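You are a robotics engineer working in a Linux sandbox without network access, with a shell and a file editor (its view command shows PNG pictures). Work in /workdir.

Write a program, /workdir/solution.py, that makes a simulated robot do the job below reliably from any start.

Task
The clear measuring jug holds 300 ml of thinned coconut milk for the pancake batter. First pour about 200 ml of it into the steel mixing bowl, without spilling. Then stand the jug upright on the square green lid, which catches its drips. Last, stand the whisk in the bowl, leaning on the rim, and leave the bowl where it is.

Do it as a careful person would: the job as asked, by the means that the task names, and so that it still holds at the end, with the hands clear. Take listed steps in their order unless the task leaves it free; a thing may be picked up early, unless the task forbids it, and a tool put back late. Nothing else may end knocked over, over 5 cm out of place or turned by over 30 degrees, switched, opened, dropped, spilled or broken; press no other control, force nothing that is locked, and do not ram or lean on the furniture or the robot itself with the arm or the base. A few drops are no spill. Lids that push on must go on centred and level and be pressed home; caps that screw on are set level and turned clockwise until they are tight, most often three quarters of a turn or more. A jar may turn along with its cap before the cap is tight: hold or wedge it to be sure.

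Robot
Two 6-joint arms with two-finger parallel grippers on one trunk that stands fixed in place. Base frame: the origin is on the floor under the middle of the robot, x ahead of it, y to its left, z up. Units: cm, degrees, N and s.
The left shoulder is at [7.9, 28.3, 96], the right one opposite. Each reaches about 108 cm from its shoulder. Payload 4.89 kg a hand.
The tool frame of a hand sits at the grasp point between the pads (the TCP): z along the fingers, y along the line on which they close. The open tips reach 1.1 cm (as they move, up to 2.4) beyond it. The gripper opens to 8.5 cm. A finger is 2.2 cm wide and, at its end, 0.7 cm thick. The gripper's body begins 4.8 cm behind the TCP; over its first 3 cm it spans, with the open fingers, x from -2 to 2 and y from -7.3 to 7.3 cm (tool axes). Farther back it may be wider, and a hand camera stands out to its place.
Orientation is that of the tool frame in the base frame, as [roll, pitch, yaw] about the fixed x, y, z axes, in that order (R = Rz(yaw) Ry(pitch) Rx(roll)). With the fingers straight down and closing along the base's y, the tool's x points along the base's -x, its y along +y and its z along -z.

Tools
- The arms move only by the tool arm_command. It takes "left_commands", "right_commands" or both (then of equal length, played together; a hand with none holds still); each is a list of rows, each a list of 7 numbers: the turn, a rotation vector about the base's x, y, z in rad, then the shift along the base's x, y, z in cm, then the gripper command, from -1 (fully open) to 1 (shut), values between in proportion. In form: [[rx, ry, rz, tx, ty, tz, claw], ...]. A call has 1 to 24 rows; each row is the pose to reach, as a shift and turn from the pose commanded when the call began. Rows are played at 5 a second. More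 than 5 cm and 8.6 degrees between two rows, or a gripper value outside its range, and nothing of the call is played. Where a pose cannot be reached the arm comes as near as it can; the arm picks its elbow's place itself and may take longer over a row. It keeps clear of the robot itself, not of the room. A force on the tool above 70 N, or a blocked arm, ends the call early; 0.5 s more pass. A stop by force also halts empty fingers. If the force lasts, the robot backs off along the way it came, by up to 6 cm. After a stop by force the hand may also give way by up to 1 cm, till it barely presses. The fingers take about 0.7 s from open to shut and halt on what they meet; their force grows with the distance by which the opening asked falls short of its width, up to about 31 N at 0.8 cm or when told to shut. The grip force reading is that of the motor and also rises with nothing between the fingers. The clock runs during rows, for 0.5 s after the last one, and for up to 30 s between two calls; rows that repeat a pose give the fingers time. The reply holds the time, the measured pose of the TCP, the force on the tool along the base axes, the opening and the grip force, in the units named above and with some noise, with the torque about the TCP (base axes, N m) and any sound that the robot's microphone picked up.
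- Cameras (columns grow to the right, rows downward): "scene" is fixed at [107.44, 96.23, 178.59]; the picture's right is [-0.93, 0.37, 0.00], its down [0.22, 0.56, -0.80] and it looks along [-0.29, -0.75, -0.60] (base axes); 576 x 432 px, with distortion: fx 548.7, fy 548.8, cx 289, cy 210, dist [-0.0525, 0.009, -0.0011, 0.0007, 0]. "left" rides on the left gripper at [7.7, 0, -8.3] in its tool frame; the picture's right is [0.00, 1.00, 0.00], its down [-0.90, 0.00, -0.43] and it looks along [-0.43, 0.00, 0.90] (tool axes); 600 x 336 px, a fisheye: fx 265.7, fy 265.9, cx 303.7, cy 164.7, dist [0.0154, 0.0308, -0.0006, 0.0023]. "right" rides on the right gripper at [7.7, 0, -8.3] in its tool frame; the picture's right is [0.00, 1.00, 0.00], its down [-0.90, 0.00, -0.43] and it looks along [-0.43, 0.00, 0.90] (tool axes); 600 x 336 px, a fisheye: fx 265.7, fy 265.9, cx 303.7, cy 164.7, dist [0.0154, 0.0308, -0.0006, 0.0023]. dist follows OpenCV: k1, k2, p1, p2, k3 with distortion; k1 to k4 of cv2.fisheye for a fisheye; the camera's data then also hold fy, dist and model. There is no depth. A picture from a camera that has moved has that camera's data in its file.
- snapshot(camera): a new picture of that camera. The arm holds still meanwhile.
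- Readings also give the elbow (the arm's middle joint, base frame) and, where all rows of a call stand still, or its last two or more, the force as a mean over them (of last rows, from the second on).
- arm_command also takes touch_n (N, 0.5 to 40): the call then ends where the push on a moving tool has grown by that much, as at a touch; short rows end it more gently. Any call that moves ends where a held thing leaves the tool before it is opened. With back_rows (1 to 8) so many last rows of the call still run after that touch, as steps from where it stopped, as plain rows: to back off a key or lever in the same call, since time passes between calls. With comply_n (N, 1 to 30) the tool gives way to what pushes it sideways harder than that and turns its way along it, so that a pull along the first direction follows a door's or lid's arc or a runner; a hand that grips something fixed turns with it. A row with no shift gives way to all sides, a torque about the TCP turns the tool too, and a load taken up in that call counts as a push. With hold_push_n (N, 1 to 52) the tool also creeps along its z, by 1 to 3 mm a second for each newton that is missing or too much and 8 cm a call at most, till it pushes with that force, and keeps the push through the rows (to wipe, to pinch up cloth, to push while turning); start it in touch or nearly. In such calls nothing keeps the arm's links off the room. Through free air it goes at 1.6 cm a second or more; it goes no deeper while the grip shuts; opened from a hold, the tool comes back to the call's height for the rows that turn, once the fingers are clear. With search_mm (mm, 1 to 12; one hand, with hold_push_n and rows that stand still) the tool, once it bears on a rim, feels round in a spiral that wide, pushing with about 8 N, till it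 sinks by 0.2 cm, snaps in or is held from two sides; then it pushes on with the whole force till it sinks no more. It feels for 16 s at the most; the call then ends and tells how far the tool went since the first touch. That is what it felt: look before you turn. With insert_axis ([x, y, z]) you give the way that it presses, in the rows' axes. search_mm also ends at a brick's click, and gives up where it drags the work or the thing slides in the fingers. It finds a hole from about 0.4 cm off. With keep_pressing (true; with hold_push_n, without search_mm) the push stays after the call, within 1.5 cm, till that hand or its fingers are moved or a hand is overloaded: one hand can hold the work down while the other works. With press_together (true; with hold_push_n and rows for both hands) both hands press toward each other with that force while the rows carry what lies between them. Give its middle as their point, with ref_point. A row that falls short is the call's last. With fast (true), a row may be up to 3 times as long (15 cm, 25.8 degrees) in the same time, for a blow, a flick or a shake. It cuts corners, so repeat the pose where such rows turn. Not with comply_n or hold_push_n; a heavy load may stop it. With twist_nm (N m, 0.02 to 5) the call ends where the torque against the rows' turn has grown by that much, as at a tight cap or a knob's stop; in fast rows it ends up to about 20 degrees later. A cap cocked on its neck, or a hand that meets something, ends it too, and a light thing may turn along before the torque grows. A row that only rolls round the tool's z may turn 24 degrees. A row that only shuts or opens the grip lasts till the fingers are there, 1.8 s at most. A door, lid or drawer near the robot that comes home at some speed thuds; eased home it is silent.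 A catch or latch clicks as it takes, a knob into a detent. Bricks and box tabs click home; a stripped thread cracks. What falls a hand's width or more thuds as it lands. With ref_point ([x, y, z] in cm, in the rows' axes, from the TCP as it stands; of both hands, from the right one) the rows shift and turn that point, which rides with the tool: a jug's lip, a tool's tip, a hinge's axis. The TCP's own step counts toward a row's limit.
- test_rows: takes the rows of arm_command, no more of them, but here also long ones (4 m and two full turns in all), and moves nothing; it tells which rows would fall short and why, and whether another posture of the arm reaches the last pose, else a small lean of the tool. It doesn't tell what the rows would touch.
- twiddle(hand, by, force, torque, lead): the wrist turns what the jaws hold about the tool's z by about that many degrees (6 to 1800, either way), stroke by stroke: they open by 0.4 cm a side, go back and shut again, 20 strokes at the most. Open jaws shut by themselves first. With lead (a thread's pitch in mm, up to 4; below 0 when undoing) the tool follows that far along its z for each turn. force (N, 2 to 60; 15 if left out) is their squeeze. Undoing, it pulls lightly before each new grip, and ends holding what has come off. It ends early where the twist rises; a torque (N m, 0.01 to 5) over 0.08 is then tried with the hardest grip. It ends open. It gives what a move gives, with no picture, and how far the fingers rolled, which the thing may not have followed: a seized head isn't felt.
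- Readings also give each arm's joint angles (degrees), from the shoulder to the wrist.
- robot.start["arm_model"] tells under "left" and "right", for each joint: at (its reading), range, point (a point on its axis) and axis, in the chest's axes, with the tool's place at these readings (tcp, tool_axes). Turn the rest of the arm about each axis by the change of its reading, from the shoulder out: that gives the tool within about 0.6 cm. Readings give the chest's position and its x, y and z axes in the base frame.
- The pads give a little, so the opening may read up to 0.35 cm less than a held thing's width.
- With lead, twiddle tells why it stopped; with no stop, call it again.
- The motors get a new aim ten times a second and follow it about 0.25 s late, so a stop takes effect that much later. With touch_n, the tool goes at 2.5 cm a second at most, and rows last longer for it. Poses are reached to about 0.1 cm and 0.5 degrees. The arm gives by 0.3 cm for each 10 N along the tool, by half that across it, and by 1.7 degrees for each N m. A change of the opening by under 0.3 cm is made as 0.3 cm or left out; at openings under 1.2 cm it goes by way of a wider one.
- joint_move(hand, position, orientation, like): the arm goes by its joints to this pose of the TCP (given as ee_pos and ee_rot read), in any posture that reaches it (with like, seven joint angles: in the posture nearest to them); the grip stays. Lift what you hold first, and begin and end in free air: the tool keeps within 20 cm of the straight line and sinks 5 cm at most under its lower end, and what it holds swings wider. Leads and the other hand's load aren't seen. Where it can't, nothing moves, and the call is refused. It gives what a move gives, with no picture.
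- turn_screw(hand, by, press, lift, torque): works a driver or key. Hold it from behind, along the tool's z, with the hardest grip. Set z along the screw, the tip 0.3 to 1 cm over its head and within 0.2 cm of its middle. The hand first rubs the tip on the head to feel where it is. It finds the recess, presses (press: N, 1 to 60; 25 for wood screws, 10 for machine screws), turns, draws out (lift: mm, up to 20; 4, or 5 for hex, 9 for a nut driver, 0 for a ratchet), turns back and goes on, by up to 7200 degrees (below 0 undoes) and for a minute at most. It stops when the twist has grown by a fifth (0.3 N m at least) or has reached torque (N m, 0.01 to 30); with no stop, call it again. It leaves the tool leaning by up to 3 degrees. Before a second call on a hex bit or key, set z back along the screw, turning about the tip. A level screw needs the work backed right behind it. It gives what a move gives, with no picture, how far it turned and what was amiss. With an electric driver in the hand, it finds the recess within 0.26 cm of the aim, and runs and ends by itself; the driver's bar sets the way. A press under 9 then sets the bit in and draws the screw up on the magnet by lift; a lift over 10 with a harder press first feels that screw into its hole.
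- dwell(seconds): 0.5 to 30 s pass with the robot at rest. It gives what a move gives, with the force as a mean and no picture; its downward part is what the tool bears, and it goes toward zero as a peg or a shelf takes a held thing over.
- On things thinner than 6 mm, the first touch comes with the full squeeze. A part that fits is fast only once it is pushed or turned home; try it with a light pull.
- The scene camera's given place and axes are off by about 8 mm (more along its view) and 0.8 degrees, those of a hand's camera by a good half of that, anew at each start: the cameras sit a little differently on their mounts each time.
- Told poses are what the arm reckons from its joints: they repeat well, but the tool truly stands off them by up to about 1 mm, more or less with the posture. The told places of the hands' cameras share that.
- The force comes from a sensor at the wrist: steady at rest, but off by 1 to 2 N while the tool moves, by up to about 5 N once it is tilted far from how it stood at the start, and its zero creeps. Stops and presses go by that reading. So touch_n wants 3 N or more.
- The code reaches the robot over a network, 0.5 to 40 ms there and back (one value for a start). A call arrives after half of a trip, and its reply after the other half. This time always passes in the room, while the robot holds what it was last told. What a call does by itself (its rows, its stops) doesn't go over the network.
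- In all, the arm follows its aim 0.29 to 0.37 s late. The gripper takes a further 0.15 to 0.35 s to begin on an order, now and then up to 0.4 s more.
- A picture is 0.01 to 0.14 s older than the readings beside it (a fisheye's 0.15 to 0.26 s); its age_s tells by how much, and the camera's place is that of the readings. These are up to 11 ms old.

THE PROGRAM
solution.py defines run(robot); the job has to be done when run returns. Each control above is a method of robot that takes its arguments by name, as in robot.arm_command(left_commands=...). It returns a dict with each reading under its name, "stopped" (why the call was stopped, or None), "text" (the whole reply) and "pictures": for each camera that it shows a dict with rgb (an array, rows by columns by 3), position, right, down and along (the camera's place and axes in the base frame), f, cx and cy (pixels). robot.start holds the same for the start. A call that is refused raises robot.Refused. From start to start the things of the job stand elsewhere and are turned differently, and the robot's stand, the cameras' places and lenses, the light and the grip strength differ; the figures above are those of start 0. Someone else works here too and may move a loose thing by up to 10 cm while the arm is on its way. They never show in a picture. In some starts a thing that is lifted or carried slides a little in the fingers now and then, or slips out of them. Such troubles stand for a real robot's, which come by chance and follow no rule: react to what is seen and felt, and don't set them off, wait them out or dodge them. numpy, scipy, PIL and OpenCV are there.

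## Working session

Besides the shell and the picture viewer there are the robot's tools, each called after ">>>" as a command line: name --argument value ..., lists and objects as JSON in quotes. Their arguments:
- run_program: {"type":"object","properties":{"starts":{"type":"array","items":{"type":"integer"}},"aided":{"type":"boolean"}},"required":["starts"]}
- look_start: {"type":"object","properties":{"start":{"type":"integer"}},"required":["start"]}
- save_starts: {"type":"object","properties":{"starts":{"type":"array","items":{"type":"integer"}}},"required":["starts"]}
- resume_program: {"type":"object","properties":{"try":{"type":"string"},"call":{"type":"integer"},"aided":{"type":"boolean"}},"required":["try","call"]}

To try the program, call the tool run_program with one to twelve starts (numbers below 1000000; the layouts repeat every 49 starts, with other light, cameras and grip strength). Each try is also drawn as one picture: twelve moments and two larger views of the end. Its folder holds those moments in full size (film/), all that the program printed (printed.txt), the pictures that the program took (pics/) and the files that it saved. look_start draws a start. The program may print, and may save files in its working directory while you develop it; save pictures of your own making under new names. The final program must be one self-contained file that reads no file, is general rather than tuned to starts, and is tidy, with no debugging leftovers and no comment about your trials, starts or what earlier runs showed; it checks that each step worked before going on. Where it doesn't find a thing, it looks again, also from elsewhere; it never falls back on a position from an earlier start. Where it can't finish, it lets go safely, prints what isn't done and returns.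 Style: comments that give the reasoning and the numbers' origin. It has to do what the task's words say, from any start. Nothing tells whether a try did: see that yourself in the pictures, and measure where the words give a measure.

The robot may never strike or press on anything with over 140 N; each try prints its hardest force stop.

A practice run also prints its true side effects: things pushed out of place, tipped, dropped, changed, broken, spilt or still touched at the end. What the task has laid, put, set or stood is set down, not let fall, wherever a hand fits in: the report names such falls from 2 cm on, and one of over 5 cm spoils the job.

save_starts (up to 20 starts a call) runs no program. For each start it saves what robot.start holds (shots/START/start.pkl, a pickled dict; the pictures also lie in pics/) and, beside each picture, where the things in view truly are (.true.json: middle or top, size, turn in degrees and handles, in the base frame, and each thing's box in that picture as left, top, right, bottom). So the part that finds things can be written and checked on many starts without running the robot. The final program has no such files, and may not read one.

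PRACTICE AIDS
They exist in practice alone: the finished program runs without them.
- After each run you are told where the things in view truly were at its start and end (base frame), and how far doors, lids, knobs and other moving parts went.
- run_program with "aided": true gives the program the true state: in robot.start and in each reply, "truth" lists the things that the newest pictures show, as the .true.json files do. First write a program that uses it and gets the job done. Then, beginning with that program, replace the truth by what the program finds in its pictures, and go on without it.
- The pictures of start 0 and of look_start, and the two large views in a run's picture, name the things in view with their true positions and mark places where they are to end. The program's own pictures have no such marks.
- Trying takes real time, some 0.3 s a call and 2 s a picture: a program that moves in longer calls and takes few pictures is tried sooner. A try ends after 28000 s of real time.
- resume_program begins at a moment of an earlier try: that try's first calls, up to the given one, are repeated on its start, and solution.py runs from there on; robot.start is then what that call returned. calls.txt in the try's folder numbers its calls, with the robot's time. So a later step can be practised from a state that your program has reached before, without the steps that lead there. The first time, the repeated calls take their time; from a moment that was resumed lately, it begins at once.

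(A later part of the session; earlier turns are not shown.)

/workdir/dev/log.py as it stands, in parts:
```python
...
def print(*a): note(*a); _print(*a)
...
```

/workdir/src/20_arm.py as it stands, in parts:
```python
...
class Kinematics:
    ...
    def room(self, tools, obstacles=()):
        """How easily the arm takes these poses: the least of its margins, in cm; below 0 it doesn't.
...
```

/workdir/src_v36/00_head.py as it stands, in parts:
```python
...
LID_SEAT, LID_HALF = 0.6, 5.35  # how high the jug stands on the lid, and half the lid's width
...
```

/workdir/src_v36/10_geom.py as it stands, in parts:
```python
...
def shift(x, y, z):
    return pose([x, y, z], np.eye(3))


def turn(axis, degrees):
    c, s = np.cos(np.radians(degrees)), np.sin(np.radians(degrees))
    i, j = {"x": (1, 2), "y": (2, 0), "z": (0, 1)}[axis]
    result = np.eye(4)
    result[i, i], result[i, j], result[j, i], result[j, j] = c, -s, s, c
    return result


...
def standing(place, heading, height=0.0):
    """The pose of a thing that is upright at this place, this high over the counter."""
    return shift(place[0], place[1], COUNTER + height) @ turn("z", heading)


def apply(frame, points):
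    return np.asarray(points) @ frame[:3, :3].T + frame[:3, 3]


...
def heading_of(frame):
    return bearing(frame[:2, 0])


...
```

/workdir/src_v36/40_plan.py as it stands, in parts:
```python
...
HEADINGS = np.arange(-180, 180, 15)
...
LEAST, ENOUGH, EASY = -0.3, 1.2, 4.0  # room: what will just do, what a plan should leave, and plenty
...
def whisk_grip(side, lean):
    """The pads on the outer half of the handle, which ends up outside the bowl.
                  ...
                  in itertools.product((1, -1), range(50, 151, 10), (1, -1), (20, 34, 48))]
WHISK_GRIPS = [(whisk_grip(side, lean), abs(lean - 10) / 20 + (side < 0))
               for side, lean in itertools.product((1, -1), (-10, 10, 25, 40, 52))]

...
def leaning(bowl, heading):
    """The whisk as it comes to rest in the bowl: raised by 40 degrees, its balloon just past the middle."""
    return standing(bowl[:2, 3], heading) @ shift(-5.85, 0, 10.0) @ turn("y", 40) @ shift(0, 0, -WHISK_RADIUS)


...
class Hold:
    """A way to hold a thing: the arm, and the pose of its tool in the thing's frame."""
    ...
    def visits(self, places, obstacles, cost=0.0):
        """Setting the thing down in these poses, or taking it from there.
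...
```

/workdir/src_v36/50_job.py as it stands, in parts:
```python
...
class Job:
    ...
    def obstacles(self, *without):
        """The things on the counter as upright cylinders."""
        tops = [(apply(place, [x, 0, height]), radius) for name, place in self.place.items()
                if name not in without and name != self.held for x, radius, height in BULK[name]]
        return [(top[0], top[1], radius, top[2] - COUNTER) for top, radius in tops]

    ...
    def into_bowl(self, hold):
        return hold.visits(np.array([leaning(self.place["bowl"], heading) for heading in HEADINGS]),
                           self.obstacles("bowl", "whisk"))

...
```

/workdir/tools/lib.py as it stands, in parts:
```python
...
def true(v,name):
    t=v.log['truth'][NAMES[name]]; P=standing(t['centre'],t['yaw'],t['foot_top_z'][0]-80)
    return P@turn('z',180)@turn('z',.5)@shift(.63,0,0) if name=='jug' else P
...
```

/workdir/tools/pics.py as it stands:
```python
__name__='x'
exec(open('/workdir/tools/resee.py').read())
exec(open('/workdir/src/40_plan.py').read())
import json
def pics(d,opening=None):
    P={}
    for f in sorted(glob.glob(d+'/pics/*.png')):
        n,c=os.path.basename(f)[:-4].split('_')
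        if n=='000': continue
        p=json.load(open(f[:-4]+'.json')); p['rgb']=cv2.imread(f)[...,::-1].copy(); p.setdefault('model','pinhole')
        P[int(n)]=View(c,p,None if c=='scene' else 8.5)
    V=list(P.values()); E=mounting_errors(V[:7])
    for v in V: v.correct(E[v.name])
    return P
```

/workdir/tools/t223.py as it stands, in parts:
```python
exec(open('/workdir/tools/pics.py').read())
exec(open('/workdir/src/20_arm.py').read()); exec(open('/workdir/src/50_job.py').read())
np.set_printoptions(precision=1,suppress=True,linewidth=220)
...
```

```bash
cd /workdir && cat > tools/wroom.py <<'EOF'
"""room of the whisk plan per layout, split into taking and placing"""
import sys,json,pickle
src=''.join(open(f'/workdir/src/{f}').read() for f in ('00_head.py','10_geom.py','20_arm.py','30_view.py','32_shapes.py','34_fit.py','36_eyes.py','40_plan.py','50_job.py')); exec(src)
NAMES={'jug':'measuring jug','bowl':'steel mixing bowl','lid':'green tub lid','whisk':'whisk'}
class R:
    def __init__(s,st): s.start=pickle.load(open(f'/workdir/shots/{st}/start.pkl','rb'))
class Eyes:
    def __init__(s,r): pass
def load(st):
    th={}
    for c in ('scene','left','right'):
        for t in json.load(open(f'/workdir/shots/{st}/pics/000_{c}.true.json'))['things']: th.setdefault(t['name'],t)
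    P={k:standing(th[v]['centre'],th[v]['yaw']) for k,v in NAMES.items()}
    job=Job(R(st)); P['jug']=standing(P['lid'][:2,3],0,LID_SEAT); job.place=P; return job
if __name__=='__main__':
  for st in [int(x) for x in sys.argv[1:]] or range(49):
    job=load(st); P=job.place
    print(st,{k:np.round(v[:2,3]).tolist() for k,v in P.items()},round(heading_of(P['whisk'])),[a.model.base.round(1).tolist() for a in job.arms])
    for arm in job.arms:
        for side in (1,-1):
            row=''
            for lean in (-52,-40,-25,-10,10,25,40,52):
                h=Hold(arm,whisk_grip(side,lean))
                row+=f' {lean}:{h.visits(P["whisk"][None],job.obstacles("whisk")).room[0]:5.1f}/{job.into_bowl(h).room.max():5.1f}'
            print(' ',arm.side[0],side,row)
EOF
python tools/wroom.py 43 38 22
```

```text
43 {'jug': [74.0, -31.0], 'bowl': [104.0, 33.0], 'lid': [74.0, -31.0], 'whisk': [64.0, 26.0]} 83 [[6.0, 42.0, 96.0], [6.0, -42.0, 96.0]]
  l 1  -52: -1.4/-10.4 -40:  6.7/ -2.7 -25:  9.8/ -2.4 -10:  8.6/ -4.7 10:  6.8/-10.0 25:  4.0/ -8.7 40:  1.1/  0.0 52: -0.9/  3.4
  l -1  -52:  7.0/-10.4 -40: 10.4/ -2.7 -25:  9.8/ -2.4 -10:  8.6/ -4.7 10:  6.8/-10.0 25:  5.4/ -8.7 40:  4.1/  0.2 52: -1.4/  4.0
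  r 1  -52:-17.5/-29.7 -40:-12.1/-27.7 -25: -5.0/-27.4 -10:  2.5/-29.6 10:  8.4/-34.3 25:  9.4/-32.3 40: 10.3/-23.3 52:  8.3/-16.3
  r -1  -52:-17.5/-29.7 -40:-12.1/-27.7 -25: -5.0/-27.4 -10:  2.5/-29.6 10:  8.4/-34.3 25:  9.4/-32.3 40:  6.7/-23.3 52: -1.4/-16.3
38 {'jug': [63.0, -38.0], 'bowl': [97.0, 20.0], 'lid': [63.0, -38.0], 'whisk': [75.0, -6.0]} 91 [[6.0, 42.0, 96.0], [6.0, -42.0, 96.0]]
  l 1  -52: -1.4/ -9.3 -40:  6.7/  2.8 -25:  8.5/  3.1 -10:  4.3/  0.7 10: -3.6/ -4.6 25: -9.8/ -3.7 40:-15.9/  4.1 52:-20.6/  6.5
  l -1  -52:  6.7/ -9.3 -40: 10.6/  0.6 -25:  8.5/  2.6 -10:  4.3/  0.7 10: -3.6/ -4.6 25: -9.8/ -3.7 40:-15.9/  5.2 52:-20.6/  7.9
  r 1  -52: -1.4/-16.2 -40:  4.2/-14.2 -25:  5.4/-13.9 -10:  6.8/-16.1 10:  8.6/-21.1 25:  9.8/-19.5 40:  5.4/-10.5 52: -3.5/ -3.3
  r -1  -52: -0.9/-16.2 -40:  1.1/-14.2 -25:  3.9/-13.9 -10:  6.8/-16.1 10:  8.6/-21.1 25:  9.8/-19.5 40:  5.4/-10.5 52: -3.5/ -3.3
22 {'jug': [67.0, -21.0], 'bowl': [96.0, 34.0], 'lid': [67.0, -21.0], 'whisk': [68.0, 12.0]} 111 [[6.0, 42.0, 96.0], [6.0, -42.0, 96.0]]
  l 1  -52: -1.4/-10.1 -40:  6.7/  5.4 -25:  9.5/  5.7 -10:  8.4/  3.3 10:  6.8/ -2.2 25:  1.5/ -1.7 40: -5.5/  4.6 52:-10.7/  6.8
  l -1  -52:  7.5/-10.1 -40: 10.5/  2.0 -25:  9.5/  5.0 -10:  8.4/  3.3 10:  7.0/ -2.2 25:  1.5/ -1.7 40: -5.5/  6.0 52:-10.7/  8.1
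  r 1  -52: -1.4/-24.4 -40:  2.6/-22.4 -25:  5.4/-22.1 -10:  6.8/-24.4 10:  8.6/-29.2 25:  9.8/-27.3 40:  7.3/-18.2 52: -0.4/-11.2
  r -1  -52: -1.0/-24.4 -40:  1.1/-22.4 -25:  4.1/-22.1 -10:  6.8/-24.4 10:  8.6/-29.2 25:  9.8/-27.3 40:  6.7/-18.2 52: -1.4/-11.2
```

```bash
cd /workdir && cat > tools/wroom2.py <<'EOF'
"""how often the whisk plan has no room, for sets of grips, with the whisk or the bowl displaced"""
import sys; sys.argv=sys.argv[:1]
exec(open('/workdir/tools/wroom.py').read().split("if __name__")[0])
from multiprocessing import Pool
ALL=[(s,l) for s in (1,-1) for l in (-25,-10,10,25,33,40,44,46,48,52,58)]
SETS={'now':[(s,l) for s in (1,-1) for l in (-10,10,25,40,52)],
      '+46':[(s,l) for s in (1,-1) for l in (-10,10,25,40,46,52)],
      '+44,48':[(s,l) for s in (1,-1) for l in (-10,10,25,40,44,48,52)],
      '+46,-25':[(s,l) for s in (1,-1) for l in (-10,10,25,40,46,52)]+[(-1,-25)],
      'all':ALL}
def one(st):
    rng=np.random.default_rng(st); out=[]
    for what,far,turnd in (('none',0,0),('whisk',10,0),('bowl',10,0),('whisk',6,180)):
        for k in range(1 if what=='none' else 12):
            job=load(st); P=job.place
            if what!='none':
                a=rng.uniform(0,6.28); d=far*rng.uniform(.4,1)
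                P[what]=shift(d*np.cos(a),d*np.sin(a),0)@P[what]@turn('z',rng.uniform(-1,1)*turnd)
                if min(np.linalg.norm(apply(P['whisk'],[x,0,0])[:2]-P[k][:2,3])-r for x in (-14,-7,0,7,14) for k,r in (('bowl',13),('lid',10)))<0: continue
                if P['bowl'][0,3]>106: continue
            room={}; onw={}
            for arm in job.arms:
                for g in ALL:
                    h=Hold(arm,whisk_grip(*g)); t=h.visits(P['whisk'][None],job.obstacles('whisk')).room[0]; b=job.into_bowl(h).room.max()
                    room[g]=max(room.get(g,-99),min(t,b))
            out.append((st,what+str(turnd),{n:max(room[g] for g in gs) for n,gs in SETS.items()}))
    return out
res=sum(Pool(8).map(one,range(49)),[])
for what in ('none0','whisk0','bowl0','whisk180'):
    rs=[r for r in res if r[1]==what]; print(what,len(rs))
    for n in SETS: print('   ',n,'fail',sum(r[2][n]<LEAST for r in rs),'<1.2',sum(r[2][n]<1.2 for r in rs),sorted({r[0] for r in rs if r[2][n]<LEAST}))
EOF
nproc; time OMP_NUM_THREADS=1 python tools/wroom2.py
```

```text
2
none0 49
    now fail 0 <1.2 2 []
    +46 fail 0 <1.2 1 []
    +44,48 fail 0 <1.2 1 []
    +46,-25 fail 0 <1.2 0 []
    all fail 0 <1.2 0 []
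whisk0 568
    now fail 3 <1.2 36 [38, 44]
    +46 fail 3 <1.2 24 [38, 44]
    +44,48 fail 3 <1.2 24 [38, 44]
    +46,-25 fail 2 <1.2 3 [44]
    all fail 2 <1.2 3 [44]
bowl0 565
    now fail 27 <1.2 47 [1, 11, 22, 27, 34, 36, 37, 38, 44]
    +46 fail 20 <1.2 39 [22, 34, 36, 37, 38, 44]
    +44,48 fail 20 <1.2 38 [22, 34, 36, 37, 38, 44]
    +46,-25 fail 16 <1.2 27 [22, 34, 36, 38, 44]
    all fail 16 <1.2 26 [22, 34, 36, 38, 44]
whisk180 565
    now fail 19 <1.2 39 [1, 27, 34, 35, 43]
    +46 fail 19 <1.2 37 [1, 27, 34, 35, 43]
    +44,48 fail 19 <1.2 37 [1, 27, 34, 35, 43]
    +46,-25 fail 7 <1.2 19 [27, 43]
    all fail 6 <1.2 15 [43]
real	3m22.409s
user	6m20.722s
sys	0m2.483s
```

```bash
cd /workdir && python - <<'EOF'
import re
p='src/40_plan.py'; s=open(p).read()
s=s.replace('''WHISK_GRIPS = [(whisk_grip(side, lean), abs(lean - 10) / 20 + (side < 0))
               for side, lean in itertools.product((1, -1), (-10, 10, 25, 40, 52))]''','''# A strong lean gains reach at a far bowl but loses it at the counter, so up there the steps are finer.
WHISK_GRIPS = [(whisk_grip(side, lean), abs(lean - 10) / 20 + (side < 0))
               for side, lean in itertools.product((1, -1), (-25, -10, 10, 25, 40, 46, 52))]''')
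open(p,'w').write(s)
p='src/50_job.py'; s=open(p).read()
old='''        return hold.visits(np.array([leaning(self.place["bowl"], heading) for heading in HEADINGS]),
                           self.obstacles("bowl", "whisk"))'''
new='''        goals = np.array([leaning(self.place["bowl"], heading) for heading in HEADINGS])
        return hold.visits(goals, self.obstacles("whisk"))'''
assert old in s
open(p,'w').write(s.replace(old,new))
EOF
python tools/wroom.py 43 38 22 0; (OMP_NUM_THREADS=1 python tools/fake.py > /tmp/fake_new.txt &  OMP_NUM_THREADS=1 sh -c "sed 's#/workdir/src/#/workdir/src_v36/#' tools/fake.py > /tmp/fake_old.py; python /tmp/fake_old.py > /tmp/fake_old.txt"; wait); paste -d'\n' <(sed 's/cpu [0-9.]*//' /tmp/fake_old.txt) <(sed 's/cpu [0-9.]*//' /tmp/fake_new.txt) | uniq -u; grep -c '!!!' /tmp/fake_new.txt; wc -l /tmp/fake_new.txt
```

```text
43 {'jug': [74.0, -31.0], 'bowl': [104.0, 33.0], 'lid': [74.0, -31.0], 'whisk': [64.0, 26.0]} 83 [[6.0, 42.0, 96.0], [6.0, -42.0, 96.0]]
  l 1  -52: -1.4/-17.5 -40:  6.7/ -9.0 -25:  9.8/ -5.7 -10:  8.6/ -4.7 10:  6.8/-10.0 25:  4.0/ -8.7 40:  1.1/  0.0 52: -0.9/  3.4
  l -1  -52:  7.0/-17.5 -40: 10.4/ -4.7 -25:  9.8/ -2.7 -10:  8.6/ -4.7 10:  6.8/-10.0 25:  5.4/ -8.7 40:  4.1/  0.2 52: -1.4/  4.0
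  r 1  -52:-17.5/-29.7 -40:-12.1/-27.7 -25: -5.0/-27.4 -10:  2.5/-29.6 10:  8.4/-34.3 25:  9.4/-32.3 40: 10.3/-23.3 52:  8.3/-16.3
  r -1  -52:-17.5/-29.7 -40:-12.1/-27.7 -25: -5.0/-27.4 -10:  2.5/-29.6 10:  8.4/-34.3 25:  9.4/-32.3 40:  6.7/-23.3 52: -1.4/-16.3
38 {'jug': [63.0, -38.0], 'bowl': [97.0, 20.0], 'lid': [63.0, -38.0], 'whisk': [75.0, -6.0]} 91 [[6.0, 42.0, 96.0], [6.0, -42.0, 96.0]]
  l 1  -52: -1.4/-15.1 -40:  6.7/ -9.0 -25:  8.5/ -5.7 -10:  4.3/  0.7 10: -3.6/ -4.6 25: -9.8/ -3.7 40:-15.9/  4.1 52:-20.6/  6.5
  l -1  -52:  6.7/-15.1 -40: 10.6/ -3.2 -25:  8.5/  2.1 -10:  4.3/  0.7 10: -3.6/ -4.6 25: -9.8/ -3.7 40:-15.9/  5.2 52:-20.6/  7.9
  r 1  -52: -1.4/-17.6 -40:  4.2/-14.2 -25:  5.4/-13.9 -10:  6.8/-16.1 10:  8.6/-21.1 25:  9.8/-19.5 40:  5.4/-10.5 52: -3.5/ -3.3
  r -1  -52: -0.9/-17.6 -40:  1.1/-14.2 -25:  3.9/-13.9 -10:  6.8/-16.1 10:  8.6/-21.1 25:  9.8/-19.5 40:  5.4/-10.5 52: -3.5/ -3.3
22 {'jug': [67.0, -21.0], 'bowl': [96.0, 34.0], 'lid': [67.0, -21.0], 'whisk': [68.0, 12.0]} 111 [[6.0, 42.0, 96.0], [6.0, -42.0, 96.0]]
  l 1  -52: -1.4/-12.6 -40:  6.7/ -9.0 -25:  9.5/ -5.7 -10:  8.4/  3.3 10:  6.8/ -2.2 25:  1.5/ -1.7 40: -5.5/  4.6 52:-10.7/  6.8
  l -1  -52:  7.5/-12.6 -40: 10.5/ -3.3 -25:  9.5/  3.1 -10:  8.4/  3.3 10:  7.0/ -2.2 25:  1.5/ -1.7 40: -5.5/  6.0 52:-10.7/  8.1
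  r 1  -52: -1.4/-24.4 -40:  2.6/-22.4 -25:  5.4/-22.1 -10:  6.8/-24.4 10:  8.6/-29.2 25:  9.8/-27.3 40:  7.3/-18.2 52: -0.4/-11.2
  r -1  -52: -1.0/-24.4 -40:  1.1/-22.4 -25:  4.1/-22.1 -10:  6.8/-24.4 10:  8.6/-29.2 25:  9.8/-27.3 40:  6.7/-18.2 52: -1.4/-11.2
0 {'jug': [56.0, -13.0], 'bowl': [93.0, 20.0], 'lid': [56.0, -13.0], 'whisk': [58.0, 13.0]} -87 [[6.0, 42.0, 96.0], [6.0, -42.0, 96.0]]
  l 1  -52: -1.4/-12.6 -40:  4.3/ -9.0 -25:  5.5/ -5.7 -10:  6.8/  4.3 10:  8.6/ -1.7 25:  9.8/ -0.4 40: 10.2/  6.0 52:  6.6/  7.5
  l -1  -52: -0.6/-12.6 -40:  1.1/ -3.2 -25:  3.8/  2.2 -10:  6.8/  4.1 10:  8.6/ -1.7 25:  9.8/ -0.4 40:  6.7/  6.0 52: -1.4/  8.3
  r 1  -52:-21.0/-17.6 -40: -7.2/-13.1 -25:  6.9/-11.0 -10:  8.4/-13.3 10:  3.4/-18.4 25: -3.6/-16.8 40:-10.3/ -7.8 52:-15.5/ -1.7
  r -1  -52:-21.0/-17.6 -40: -7.2/-13.1 -25:  6.9/-11.0 -10:  8.4/-13.3 10:  3.4/-18.4 25: -3.6/-16.8 40:-10.3/ -7.8 52:-15.5/ -1.7
 3 145s 95 room 1.6 edge -3  | jug lean29 L 3.2 q6 83 ->q6 -160 22cm 100 | whisk lean-10 L 5.1 q6 -90 ->q6 -50 36cm 45
 3 145s 95 room 1.6 edge -3  | jug lean29 L 3.2 q6 83 ->q6 -160 22cm 100 | whisk lean-10 L 4.5 q6 -90 ->q6 -50 36cm 45
18 149s 97 room 2.6 edge -1  | jug lean29 L 3.0 q6 42 ->q6 117 33cm 42 | whisk lean-10 L 6.1 q6 116 ->q6 41 51cm -45
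18 149s 97 room 2.6 edge -1  | jug lean29 L 3.0 q6 42 ->q6 117 33cm 42 | whisk lean-10 L 4.5 q6 116 ->q6 41 51cm -45
19 139s 93 room 2.0 edge -2  | jug lean12 L 2.5 q6 82 ->q6 138 36cm 26 | whisk lean-10 L 6.1 q6 -63 ->q6 -69 28cm 7
19 139s 93 room 2.0 edge -2  | jug lean12 L 2.5 q6 82 ->q6 138 36cm 26 | whisk lean-10 L 4.5 q6 -63 ->q6 -69 28cm 7
23 159s 100 room 1.8 edge -3  | jug lean29 L 3.0 q6 -150 ->q6 161 44cm -73 | whisk lean-10 L 4.7 q6 -59 ->q6 -42 44cm 33
23 159s 100 room 1.8 edge -3  | jug lean29 L 3.0 q6 -150 ->q6 161 44cm -73 | whisk lean-10 L 4.5 q6 -59 ->q6 -42 44cm 33
24 145s 94 room 1.6 edge 0  | jug lean29 L 3.3 q6 57 ->q6 -167 37cm 96 | whisk lean-10 L 6.5 q6 -107 ->q6 -86 47cm 59
24 145s 94 room 1.6 edge 0  | jug lean29 L 3.3 q6 57 ->q6 -167 37cm 96 | whisk lean-10 L 4.5 q6 -107 ->q6 -86 47cm 59
26 155s 99 room 1.9 edge 0  | jug lean29 L 3.9 q6 -142 ->q6 -160 35cm -40 | whisk lean10 L 8.6 q6 104 ->q6 110 52cm 29
26 155s 99 room 1.9 edge 0  | jug lean29 L 3.9 q6 -142 ->q6 -160 35cm -40 | whisk lean10 L 8.5 q6 104 ->q6 110 52cm 29
31 170s 112 room 3.6 edge -3  | jug lean34 L 3.6 q6 145 ->q6 82 10cm -48 | jug lean29 L 3.6 q6 -161 ->q6 -147 44cm -15 | whisk lean-10 L 8.1 q6 -24 ->q6 -24 35cm 16
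31 170s 112 room 3.6 edge -3  | jug lean34 L 3.6 q6 145 ->q6 82 10cm -48 | jug lean29 L 3.6 q6 -161 ->q6 -147 44cm -15 | whisk lean-10 L 4.5 q6 -24 ->q6 -24 35cm 16
32 162s 100 room 1.4 edge -1  | jug lean29 L 1.4 q6 -163 ->q6 143 23cm -64 | whisk lean-10 L 5.3 q6 -79 ->q6 -63 50cm 48
32 162s 100 room 1.4 edge -1  | jug lean29 L 1.4 q6 -163 ->q6 143 23cm -64 | whisk lean-10 L 4.5 q6 -79 ->q6 -63 50cm 48
35 179s 116 room 2.2 edge -10  | jug lean20 L 2.9 q6 -149 ->q6 -104 5cm 42 | jug lean29 L 4.2 q6 157 ->q6 158 29cm -15 | whisk lean52 L 4.8 q6 50 ->q6 141 25cm 69
35 180s 116 room 2.2 edge -10  | jug lean20 L 2.9 q6 -149 ->q6 -104 5cm 42 | jug lean29 L 4.2 q6 157 ->q6 158 29cm -15 | whisk lean46 L 3.8 q6 55 ->q6 160 24cm 84
36 194s 122 room 1.7 edge -17  | jug lean20 R 4.4 q6 143 ->q6 97 16cm 52 | jug lean36 L 2.5 q6 -161 ->q6 140 28cm -75 | whisk lean-10 L 6.3 q6 -50 ->q6 -42 32cm 23
36 194s 122 room 1.7 edge -17  | jug lean20 R 4.4 q6 143 ->q6 97 16cm 52 | jug lean36 L 2.5 q6 -161 ->q6 140 28cm -75 | whisk lean-10 L 4.5 q6 -50 ->q6 -42 32cm 23
37 137s 92 room 2.0 edge -2  | jug lean24 L 2.6 q6 92 ->q6 126 21cm 18 | whisk lean-10 L 6.7 q6 20 ->q6 15 47cm 22
37 137s 92 room 2.0 edge -2  | jug lean24 L 2.6 q6 92 ->q6 126 21cm 18 | whisk lean-10 L 4.5 q6 20 ->q6 15 47cm 22
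38 188s 120 room 0.7 edge -10  | jug lean20 R 6.3 q6 -119 ->q6 -157 0cm 34 | jug lean29 L 2.1 q6 165 ->q6 161 43cm -30 | whisk lean-10 L 0.7 q6 -60 ->q6 -18 36cm 59
38 184s 120 room 1.0 edge -10  | jug lean20 R 6.3 q6 -119 ->q6 -157 0cm 34 | jug lean29 L 2.1 q6 165 ->q6 161 43cm -30 | whisk lean25 L 2.1 q6 117 ->q6 143 32cm 29
42 177s 117 room 2.9 edge -1  | jug lean20 R 5.1 q6 37 ->q6 79 0cm -38 | jug lean29 L 4.9 q6 -156 ->q6 -155 25cm -15 | whisk lean-10 L 6.5 q6 -92 ->q6 -68 36cm 47
42 177s 117 room 2.9 edge -1  | jug lean20 R 5.1 q6 37 ->q6 79 0cm -38 | jug lean29 L 4.9 q6 -156 ->q6 -155 25cm -15 | whisk lean-10 L 4.5 q6 -92 ->q6 -68 36cm 47
43 180s 114 room 0.0 edge 0  | jug lean48 L 2.3 q6 152 ->q6 65 16cm -58 | jug lean29 L 2.1 q6 -88 ->q6 169 44cm -120 | whisk lean-40 L 0.2 q6 114 ->q6 -3 33cm -83
43 179s 114 room 0.8 edge 0  | jug lean48 L 2.3 q6 152 ->q6 65 16cm -58 | jug lean29 L 2.1 q6 -88 ->q6 169 44cm -120 | whisk lean-46 L 1.3 q6 118 ->q6 -3 33cm -83
44 139s 93 room 4.2 edge 0  | jug lean24 L 7.9 q6 123 ->q6 150 30cm 6 | whisk lean10 L 8.6 q6 79 ->q6 73 30cm -9
44 139s 93 room 4.2 edge 0  | jug lean24 L 7.9 q6 123 ->q6 150 30cm 6 | whisk lean10 L 8.5 q6 79 ->q6 73 30cm -9
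0
49 /tmp/fake_new.txt
```

```bash
cd /workdir && (OMP_NUM_THREADS=1 python tools/fake.py 5 1.2 43 43 43 43 43 43 43 43 43 43 43 43 38 38 38 38 38 38 38 38 35 35 35 35 22 22 22 22 > /tmp/a.txt & OMP_NUM_THREADS=1 python tools/fake.py 7 1.2 > /tmp/b.txt; wait); grep -c . /tmp/a.txt /tmp/b.txt; grep '!!!' /tmp/a.txt /tmp/b.txt; sed -n 1,200p tools/fake2.py | head -70; python -c "
print([(s,s%49) for s in [356919, 25738, 313134, 489638, 882178, 693978, 196482, 66209, 340321, 197046, 734853, 339566]])"; cat runs/*/printed.txt >/dev/null 2>&1; ls runs | sed 's/.*_//' | sort -u | wc -l
```

```text
/tmp/a.txt:28
/tmp/b.txt:49
"""dry run with a jug that swings and slides in the fingers, and arms that run out of reach: fake2.py SRC SEED CHANCE [layouts]"""
import sys,json,pickle,time,traceback,io,contextlib,glob
exec(''.join(open(f).read() for f in sorted(glob.glob(sys.argv[1]+'/*.py'))))
NAMES={'jug':'measuring jug','bowl':'steel mixing bowl','lid':'green tub lid','whisk':'whisk'}
class Robot:
    Refused=KeyError
    def __init__(s,st):
        s.start=pickle.load(open(f'/workdir/shots/{st}/start.pkl','rb')); s.r=dict(s.start); s.t=0; s.minroom=99; s.short=0; s.limit=0; s.spill=-99
    def arm_command(s,left_commands=None,right_commands=None,**kw):
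        side='left' if left_commands else 'right'; rows=np.array(left_commands or right_commands); s.t+=len(rows)*.2+.5
        d=np.diff(np.r_[np.zeros((1,7)),rows],axis=0); assert np.linalg.norm(d[:,3:6],axis=1).max()<=5 and np.linalg.norm(d[:,:3],axis=1).max()<=.15
        arm=[a for a in job.arms if a.side==side][0]
        T=np.array([pose(arm.aim[:3,3]+r[3:6],Rotation.from_rotvec(r[:3]).as_matrix()@arm.aim[:3,:3]) for r in rows])
        s.minroom=min(s.minroom,float(arm.model.room_along([arm.aim]+list(T))))
        J,reach,pts=arm.model.inverse(np.array([arm.aim,*T])); stop=None; L=arm.model.limits
        bad=(np.abs(np.diff(J[:,5]))>150)|(J[1:]<L[:,0]).any(-1)|(J[1:]>L[:,1]).any(-1); k=int(np.argmax(bad)) if bad.any() else len(T)
        if job.held and SW['stops']>0 and 'touch_n' not in kw and rng.random()<STOP: SW['stops']-=1; k=min(k,rng.integers(1,len(T)+1)); stop='blocked'
        end=np.array([arm.aim,*T])[k].copy()
        if reach[k]<0: end[:3,3]+=reach[k]*unit(pts[k,1]-arm.model.base)
        s.r=dict(s.r); s.r[side+'_gripper_width']=max((1-rows[-1][6])*4.25,2. if job.stage=='whisk' else .5); s.r['stopped']=stop
        short=reach[1:].min()<-.3 or bad.any(); s.r['text']='out of reach' if short else ''; s.short+=short; s.limit+=bad.any()
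        if job.held=='jug':
            for t in T[:k]:
                jug=t@np.linalg.inv(job.hold.grip)
                if np.linalg.norm(apply(jug,[JUG_LIP,0,JUG_HEIGHT])[:2]-TRUE['bowl'][:2,3])>10: s.spill=max(s.spill,tilt_of(jug)-tilt_leaving(job.milk))
        s.r[side+'_ee_pos']=end[:3,3]; s.r[side+'_ee_rot']=Rotation.from_matrix(end[:3,:3]).as_euler('xyz',degrees=True)
        if job.held=='jug' and SW['left']>0 and rng.random()<chance:
            SW['left']-=1; SW['swing']=np.clip(SW['swing']+SW['sign']*rng.uniform(5,14),-22,22); SW['slide']+=rng.uniform(0,1.2)
        return s.r
    def dwell(s,seconds): s.t+=seconds; return s.r
facing=lambda v,s:s.place; shows_in_most=lambda *a:True
class Eyes:
    def __init__(s,robot): s.errors=1
    def view(s,*a): return None
    def see(s,kind,views,guess,milk,tool=None):
        if tool is not None: milk=job.milk; guess=tool@turn('y',SW['swing'])@np.linalg.inv(job.first_grip)@shift(0,0,-SW['slide'])
        return Sighting(guess,milk_level(guess,milk),1.)
    def guesses(s,name,views,milk,near=None): return [job.place.get(name,TRUE[name])]
import os; STOP=float(os.environ.get('STOP',0)); chance=float(sys.argv[3]); _take=Job.take; _lower=Job.lower
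def take(s,name,t):
    global o; s.stage=name; SW.update(swing=0,slide=0,sign=rng.choice([-1,1])); o+=f' | {name} {np.degrees(np.arcsin(t.hold.grip[2,0])):.0f}{t.hold.arm.side[0].upper()} {t.room[0]:.1f}'; return _take(s,name,t)
def lower(s,goal,*a):
    global o; o+=f' ->{apart(goal,s.place[s.held]):.0f}cm'+(f" sw{SW['swing']:.0f}" if s.held=='jug' else ''); return _lower(s,goal,*a)
_come=Job.come_over
def come(s,*a,**k):
    g=_come(s,*a,**k)
    if SW.pop('force',0): raise Trouble('forced')
    return g
Job.take=take; Job.lower=lower; Job.come_over=come
for st in ([int(x) for x in sys.argv[4:]] or range(49)):
    rng=np.random.default_rng([int(sys.argv[2]),st]); th={}; SW={'left':4,'stops':3}
    for c in ('scene','left','right'):
        for t in json.load(open(f'/workdir/shots/{st}/pics/000_{c}.true.json'))['things']: th.setdefault(t['name'],t)
    TRUE={k:standing(th[v]['centre'][:2],th[v]['yaw']) for k,v in NAMES.items()}; TRUE['jug']=TRUE['jug']@turn('z',181.5)@shift(.63,0,0)
    while os.environ.get('NEAR'):
        a=rng.uniform(150,290); TRUE['jug']=standing(TRUE['bowl'][:2,3]+rng.uniform(19,22)*turn('z',a)[:2,0],rng.uniform(-180,180))
        if min(np.linalg.norm(apply(TRUE['whisk'],[x,0,0])[:2]-TRUE['jug'][:2,3]) for x in (-14,-7,0,7,14))>10 and TRUE['jug'][0,3]<102: SW['force']=1; break
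    robot=Robot(st); job=Job(robot); job.stage=''; o=''; out=io.StringIO()
    with contextlib.redirect_stdout(out):
        job.work()
        try: job.withdraw()
        except Trouble as e: print('Trouble:',e)
    tr=collections.Counter(l[9:].replace('the ','')[:42] for l in out.getvalue().splitlines())
    print(f"{st:2d} {'HELD' if job.held else 'FAIL' if job.undone() else 'ok'} {robot.t:.0f}s room {robot.minroom:.1f} short {robot.short} limit {robot.limit} spill {robot.spill:.0f}"+o,dict(tr) or '',flush=True)
[(356919, 3), (25738, 13), (313134, 24), (489638, 30), (882178, 31), (693978, 40), (196482, 41), (66209, 10), (340321, 16), (197046, 17), (734853, 0), (339566, 45)]
165
```

```bash
cd /workdir && (OMP_NUM_THREADS=1 python tools/fake2.py src 11 0.1 > /tmp/a.txt & STOP=0.05 OMP_NUM_THREADS=1 python tools/fake2.py src 12 0.1 > /tmp/b.txt; wait); for f in /tmp/a.txt /tmp/b.txt; do awk '{print $2}' $f | sort | uniq -c; grep -v ' ok ' $f; done; cat src/*.py > solution.py; python -m pyflakes solution.py; awk 'length>120' solution.py; md5sum solution.py; python - <<'EOF'
import os,random
used={int(d.split('_')[-1]) for d in os.listdir('runs') if d.split('_')[-1].isdigit()}
random.seed(77)
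out=[]
for l in (38,43,35,38,43,3,13,24,30,31,22,36):
    while True:
        s=random.randrange(1000,20000)*49+l
        if s not in used and s<1e6: out.append(s); break
print(out)
EOF
```

```text
     49 ok
     49 ok
e0038bfe8fc97ea5300884152bb54602  solution.py
[454807, 572314, 365820, 435158, 359115, 233733, 518335, 813669, 944799, 430839, 282556, 941571]
python3.13: No module named pyflakes
```

>>> run_program --starts '[454807,572314,365820,435158,359115,233733,518335,813669,944799,430839,282556,941571]'

```text
start 454807: the program ran to its end; ended at 366 s after 219 calls; force stops 0; side effects: none; picture: runs/042_start454807/film.png
truly, at the start (base frame, cm): measuring jug middle [91.3, -4.9, 86.3], turned -6.0 degrees; steel mixing bowl middle [96.6, 20.3, 85.7], turned -24.0 degrees; green tub lid middle [63.2, -38.1, 80.5], turned -7.0 degrees; whisk middle [74.7, -6.1, 82.7], turned 91.0 degrees; mixing bowl top [96.6, 20.3, 80.4], turned -24.0 degrees
truly, at the end (base frame, cm): measuring jug middle [63.7, -37.7, 87.0], turned 43.0 degrees; steel mixing bowl middle [96.6, 20.3, 85.7], turned -24.0 degrees; green tub lid middle [63.2, -38.1, 80.5], turned -7.0 degrees; whisk middle [99.2, 15.3, 90.1], turned 116.0 degrees; mixing bowl top [96.6, 20.3, 80.4], turned -24.0 degrees
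truly, parts that move: kitchen scale tare button slides from 0 (shut) to 2 (open) mm: -0 at the start, -0 to -0 on the way, -0 at the end
Trouble: the left arm stopped: stopped in row 4 (left hand): the held thing left the tool; the commanded pose is now the measured one.
Done, with 193 ml poured.

start 572314: the program ran to its end; ended at 675 s after 388 calls; force stops 0; side effects: none; picture: runs/042_start572314/film.png
truly, at the start (base frame, cm): measuring jug middle [103.4, 1.3, 86.3], turned -168.0 degrees; steel mixing bowl middle [104.1, 32.8, 85.7], turned -94.0 degrees; green tub lid middle [73.7, -31.3, 80.5], turned -101.0 degrees; whisk middle [63.9, 26.5, 82.7], turned 83.0 degrees; mixing bowl top [104.1, 32.8, 80.4], turned -94.0 degrees
truly, at the end (base frame, cm): measuring jug middle [73.6, -30.8, 87.0], turned 106.0 degrees; steel mixing bowl middle [104.1, 32.8, 85.7], turned -94.0 degrees; green tub lid middle [73.7, -31.3, 80.5], turned -101.0 degrees; whisk middle [98.5, 32.9, 90.2], turned 0.0 degrees; mixing bowl top [104.1, 32.8, 80.4], turned -94.0 degrees
truly, parts that move: kitchen scale tare button slides from 0 (shut) to 2 (open) mm: -0 at the start, -0 to -0 on the way, -0 at the end
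Trouble: the left arm cannot take the jug there.
Trouble: the left arm cannot take the jug there.
Trouble: the left arm stopped: stopped in row 5 (left hand): the held thing left the tool; the commanded pose is now the measured one.
Done, with 198 ml poured.

start 365820: the program ran to its end; ended at 320 s after 198 calls; force stops 0; side effects: none; picture: runs/042_start365820/film.png
truly, at the start (base frame, cm): measuring jug middle [97.7, 4.5, 86.3], turned -13.0 degrees; steel mixing bowl middle [100.8, 30.4, 85.7], turned 112.0 degrees; green tub lid middle [71.6, -12.1, 80.5], turned -152.0 degrees; whisk middle [72.4, 21.3, 82.7], turned -99.0 degrees; mixing bowl top [100.8, 30.4, 80.4], turned 112.0 degrees
truly, at the end (base frame, cm): measuring jug middle [72.2, -11.9, 87.0], turned 14.0 degrees; steel mixing bowl middle [100.8, 30.4, 85.7], turned 112.0 degrees; green tub lid middle [71.6, -12.1, 80.5], turned -152.0 degrees; whisk middle [95.2, 32.0, 90.0], turned -16.0 degrees; mixing bowl top [100.8, 30.4, 80.4], turned 112.0 degrees
truly, parts that move: kitchen scale tare button slides from 0 (shut) to 2 (open) mm: -0 at the start, -0 to -0 on the way, -0 at the end
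Done, with 198 ml poured.

start 435158: the program ran to its end; ended at 290 s after 177 calls; force stops 0; side effects: none; picture: runs/042_start435158/film.png
truly, at the start (base frame, cm): measuring jug middle [91.3, -4.9, 86.3], turned -6.0 degrees; steel mixing bowl middle [96.6, 20.3, 85.7], turned -24.0 degrees; green tub lid middle [63.2, -38.1, 80.5], turned -7.0 degrees; whisk middle [74.7, -6.1, 82.7], turned 91.0 degrees; mixing bowl top [96.6, 20.3, 80.4], turned -24.0 degrees
truly, at the end (base frame, cm): measuring jug middle [64.0, -38.0, 87.0], turned -2.0 degrees; steel mixing bowl middle [96.3, 20.5, 85.7], turned -23.0 degrees; green tub lid middle [63.2, -38.1, 80.5], turned -7.0 degrees; whisk middle [101.2, 17.5, 90.1], turned 149.0 degrees; mixing bowl top [96.3, 20.5, 80.4], turned -23.0 degrees
Done, with 204 ml poured.

start 359115: the program ran to its end; ended at 333 s after 203 calls; force stops 0; side effects: none; picture: runs/042_start359115/film.png
truly, at the start (base frame, cm): measuring jug middle [103.4, 1.3, 86.3], turned -168.0 degrees; steel mixing bowl middle [104.1, 32.8, 85.7], turned -94.0 degrees; green tub lid middle [73.7, -31.3, 80.5], turned -101.0 degrees; whisk middle [63.9, 26.5, 82.7], turned 83.0 degrees; mixing bowl top [104.1, 32.8, 80.4], turned -94.0 degrees
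truly, at the end (base frame, cm): measuring jug middle [74.0, -31.1, 87.0], turned 58.0 degrees; steel mixing bowl middle [104.1, 32.8, 85.7], turned -94.0 degrees; green tub lid middle [73.6, -31.5, 80.5], turned -101.0 degrees; whisk middle [98.2, 32.8, 90.0], turned -1.0 degrees; mixing bowl top [104.1, 32.8, 80.4], turned -94.0 degrees
truly, parts that move: kitchen scale tare button slides from 0 (shut) to 2 (open) mm: -0 at the start, -0 to -0 on the way, -0 at the end
Done, with 201 ml poured.

start 233733: the program ran to its end; ended at 291 s after 179 calls; force stops 0; side effects: none; picture: runs/042_start233733/film.png
truly, at the start (base frame, cm): measuring jug middle [86.3, -10.1, 86.3], turned -177.0 degrees; steel mixing bowl middle [93.2, 25.1, 85.7], turned 139.0 degrees; green tub lid middle [66.0, -4.9, 80.5], turned -95.0 degrees; whisk middle [61.5, 17.6, 82.7], turned 75.0 degrees; mixing bowl top [93.2, 25.1, 80.4], turned 139.0 degrees
truly, at the end (base frame, cm): measuring jug middle [65.8, -5.4, 87.0], turned -120.0 degrees; steel mixing bowl middle [93.2, 25.1, 85.7], turned 139.0 degrees; green tub lid middle [66.0, -4.9, 80.5], turned -95.0 degrees; whisk middle [96.0, 20.0, 90.0], turned 119.0 degrees; mixing bowl top [93.2, 25.1, 80.4], turned 139.0 degrees
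Trouble: the left arm stopped: stopped in row 4 (left hand): the held thing left the tool; the commanded pose is now the measured one.
Done, with 197 ml poured.

start 518335: the program ran to its end; ended at 279 s after 174 calls; force stops 0; side effects: none; picture: runs/042_start518335/film.png
truly, at the start (base frame, cm): measuring jug middle [83.7, -16.5, 86.3], turned -13.0 degrees; steel mixing bowl middle [85.2, 8.9, 85.7], turned 4.0 degrees; green tub lid middle [64.6, -27.4, 80.5], turned 135.0 degrees; whisk middle [60.5, 10.7, 82.7], turned 64.0 degrees; mixing bowl top [85.2, 8.9, 80.4], turned 4.0 degrees
truly, at the end (base frame, cm): measuring jug middle [64.7, -28.2, 87.0], turned -88.0 degrees; steel mixing bowl middle [85.2, 8.9, 85.7], turned 4.0 degrees; green tub lid middle [64.6, -27.4, 80.5], turned 135.0 degrees; whisk middle [85.2, 3.3, 90.2], turned 87.0 degrees; mixing bowl top [85.2, 8.9, 80.4], turned 4.0 degrees
truly, parts that move: kitchen timer dial turns from 0 (shut) to 355 (open) degrees: 0 at the start, 0 to 0 on the way, 0 at the end
Done, with 201 ml poured.

start 813669: the program ran to its end; ended at 290 s after 178 calls; force stops 0; side effects: none; picture: runs/042_start813669/film.png
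truly, at the start (base frame, cm): measuring jug middle [83.3, 0.2, 86.3], turned 113.0 degrees; steel mixing bowl middle [93.4, 40.2, 85.7], turned 175.0 degrees; green tub lid middle [64.4, -31.9, 80.5], turned -48.0 degrees; whisk middle [56.7, 5.6, 82.7], turned 46.0 degrees; mixing bowl top [93.4, 40.2, 80.4], turned 175.0 degrees
truly, at the end (base frame, cm): measuring jug middle [64.2, -31.6, 87.0], turned 119.0 degrees; steel mixing bowl middle [93.4, 40.2, 85.7], turned 175.0 degrees; green tub lid middle [64.5, -32.0, 80.5], turned -48.0 degrees; whisk middle [94.8, 34.5, 90.1], turned 104.0 degrees; mixing bowl top [93.4, 40.2, 80.4], turned 175.0 degrees
truly, parts that move: kitchen scale tare button slides from 0 (shut) to 2 (open) mm: -0 at the start, -0 to -0 on the way, -0 at the end
Done, with 193 ml poured.

start 944799: the program ran to its end; ended at 375 s after 222 calls; force stops 0; side effects: none; picture: runs/042_start944799/film.png
truly, at the start (base frame, cm): measuring jug middle [81.2, -20.6, 86.3], turned -41.0 degrees; steel mixing bowl middle [91.3, 40.7, 85.7], turned 116.0 degrees; green tub lid middle [62.1, -40.1, 80.5], turned 9.0 degrees; whisk middle [58.7, 11.2, 82.7], turned -118.0 degrees; mixing bowl top [91.3, 40.7, 80.4], turned 116.0 degrees
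truly, at the end (base frame, cm): measuring jug middle [61.1, -40.3, 87.0], turned -163.0 degrees; steel mixing bowl middle [91.3, 40.7, 85.7], turned 116.0 degrees; green tub lid middle [62.1, -40.1, 80.5], turned 9.0 degrees; whisk middle [92.7, 46.2, 90.1], turned -104.0 degrees; mixing bowl top [91.3, 40.7, 80.4], turned 116.0 degrees
truly, parts that move: kitchen scale tare button slides from 0 (shut) to 2 (open) mm: -0 at the start, -0 to -0 on the way, -0 at the end
Trouble: the jug does not sit well in the fingers.
Done, with 203 ml poured.

start 430839: the program ran to its end; ended at 261 s after 168 calls; force stops 0; side effects: none; picture: runs/042_start430839/film.png
truly, at the start (base frame, cm): measuring jug middle [99.7, 0.8, 86.3], turned -14.0 degrees; steel mixing bowl middle [90.7, 31.2, 85.7], turned 83.0 degrees; green tub lid middle [58.7, -21.2, 80.5], turned -147.0 degrees; whisk middle [72.7, 1.9, 82.7], turned 134.0 degrees; mixing bowl top [90.7, 31.2, 80.4], turned 83.0 degrees
truly, at the end (base frame, cm): measuring jug middle [59.0, -21.8, 87.0], turned -88.0 degrees; steel mixing bowl middle [90.7, 31.2, 85.7], turned 83.0 degrees; green tub lid middle [58.8, -21.2, 80.5], turned -147.0 degrees; whisk middle [95.8, 28.4, 90.0], turned 149.0 degrees; mixing bowl top [90.7, 31.2, 80.4], turned 83.0 degrees
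Done, with 198 ml poured.

start 282556: the program ran to its end; ended at 278 s after 173 calls; force stops 0; side effects: none; picture: runs/042_start282556/film.png
truly, at the start (base frame, cm): measuring jug middle [90.8, -6.1, 86.3], turned -15.0 degrees; steel mixing bowl middle [96.2, 34.3, 85.7], turned -73.0 degrees; green tub lid middle [67.3, -20.7, 80.5], turned -60.0 degrees; whisk middle [68.4, 12.1, 82.7], turned 111.0 degrees; mixing bowl top [96.2, 34.3, 80.4], turned -73.0 degrees
truly, at the end (base frame, cm): measuring jug middle [67.7, -21.2, 87.0], turned -74.0 degrees; steel mixing bowl middle [96.2, 34.3, 85.7], turned -73.0 degrees; green tub lid middle [67.5, -20.6, 80.5], turned -60.0 degrees; whisk middle [100.9, 31.3, 90.1], turned 147.0 degrees; mixing bowl top [96.2, 34.3, 80.4], turned -73.0 degrees
Done, with 204 ml poured.

start 941571: the program ran to its end; ended at 288 s after 179 calls; force stops 0; side effects: none; picture: runs/042_start941571/film.png
truly, at the start (base frame, cm): measuring jug middle [92.8, -25.1, 86.3], turned -128.0 degrees; steel mixing bowl middle [89.1, 14.4, 85.7], turned -85.0 degrees; green tub lid middle [67.4, -41.1, 80.5], turned -96.0 degrees; whisk middle [64.3, -7.0, 82.7], turned 97.0 degrees; mixing bowl top [89.1, 14.4, 80.4], turned -85.0 degrees
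truly, at the end (base frame, cm): measuring jug middle [67.0, -41.3, 87.0], turned -148.0 degrees; steel mixing bowl middle [89.1, 14.4, 85.7], turned -85.0 degrees; green tub lid middle [67.5, -41.0, 80.5], turned -96.0 degrees; whisk middle [92.0, 9.3, 90.0], turned 118.0 degrees; mixing bowl top [89.1, 14.4, 80.4], turned -85.0 degrees
truly, parts that move: kitchen scale tare button slides from 0 (shut) to 2 (open) mm: -0 at the start, -0 to -0 on the way, -0 at the end; kitchen timer dial turns from 0 (shut) to 355 (open) degrees: 0 at the start, 0 to 0 on the way, 0 at the end
Done, with 199 ml poured.
```

```bash
cd /workdir && for s in 454807 572314 233733 944799; do echo == $s; cat runs/042_start$s/printed.txt; grep -n -i -B3 -A3 'left the tool\|thud' runs/042_start$s/calls.txt | cut -c1-220; done; sed -n 1,30p tools/slides.py; ls runs/042_start572314; head -5 runs/042_start572314/calls.txt
```

```text
== 454807
Trouble: the left arm stopped: stopped in row 4 (left hand): the held thing left the tool; the commanded pose is now the measured one.
Done, with 193 ml poured.
== 572314
Trouble: the left arm cannot take the jug there.
Trouble: the left arm cannot take the jug there.
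Trouble: the left arm stopped: stopped in row 5 (left hand): the held thing left the tool; the commanded pose is now the measured one.
Done, with 198 ml poured.
== 233733
Trouble: the left arm stopped: stopped in row 4 (left hand): the held thing left the tool; the commanded pose is now the measured one.
Done, with 197 ml poured.
== 944799
Trouble: the jug does not sit well in the fingers.
Done, with 203 ml poured.
"""how the jug sat in the fingers at every look, from a clean run's pictures"""
exec(open('/workdir/tools/pics.py').read())
import re,gc
GR=[g for g,_ in POURING_GRIPS]+[g for g,_ in CARRYING_GRIPS]
for d in sys.argv[1:]:
    P=None; gc.collect(); P=pics(d); N=sorted(P); C=[l.split() for l in open(d+'/calls.txt')]; t=[float(c[1]) for c in C]; s=''.join(c[3][0] for c in C); snap=np.cumsum([x=='s' for x in s])-1
    E=Eyes(None); o=''; grip=None; milk=300
    for m in re.finditer('dds(?!s)',s):
        i=m.end()-1; v=P[N[snap[i]]]; v.opening=.5; tool=tool_of(v)
        first=s[m.start()-3:m.start()]=='aaa' and 3.4<t[m.start()-3]-t[m.start()-4]<4.9 and tool[2,3]<97
        if first:
            # the grip as planned: the jug stands upright 4 cm under it
            c=[g for g in GR if tilt_of(tool@np.linalg.inv(g))<2]
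            c=[(fit('jug',[v],G,milk_level(G,milk),SEEING['held jug'][0],np.linalg.inv(G)@tool),g) for g in c[:1] for G in [tool@np.linalg.inv(g)@shift(0,0,-z) for z in (0,1.5)]]
            if not c: o+=' ??'; continue
            f,g0=max(c,key=lambda x:x[0].score); o+=f' | {t[i]:.0f}s lean {np.degrees(np.arcsin(g0[2,0])):.0f}:'
            grip=np.linalg.inv(f.place)@tool
            D=np.linalg.inv(tool)@f.place@g0; r=Rotation.from_matrix(D[:3,:3]).as_rotvec(degrees=True)
            o+=f' {f.score:.2f} slid {grip[2,3]-g0[2,3]:.1f} rx {r[0]:.0f} ry {r[1]:.0f} {milk_volume(f.place,f.level):.0f}ml'
        v.slopes.cache_clear()
    print(d[5:],o,flush=True)
calls.txt
film
film.png
pics
printed.txt
solution.py
1 2.7 s arm_command
2 5.0 s arm_command
3 6.1 s dwell
4 6.1 s snapshot
5 8.8 s arm_command
```

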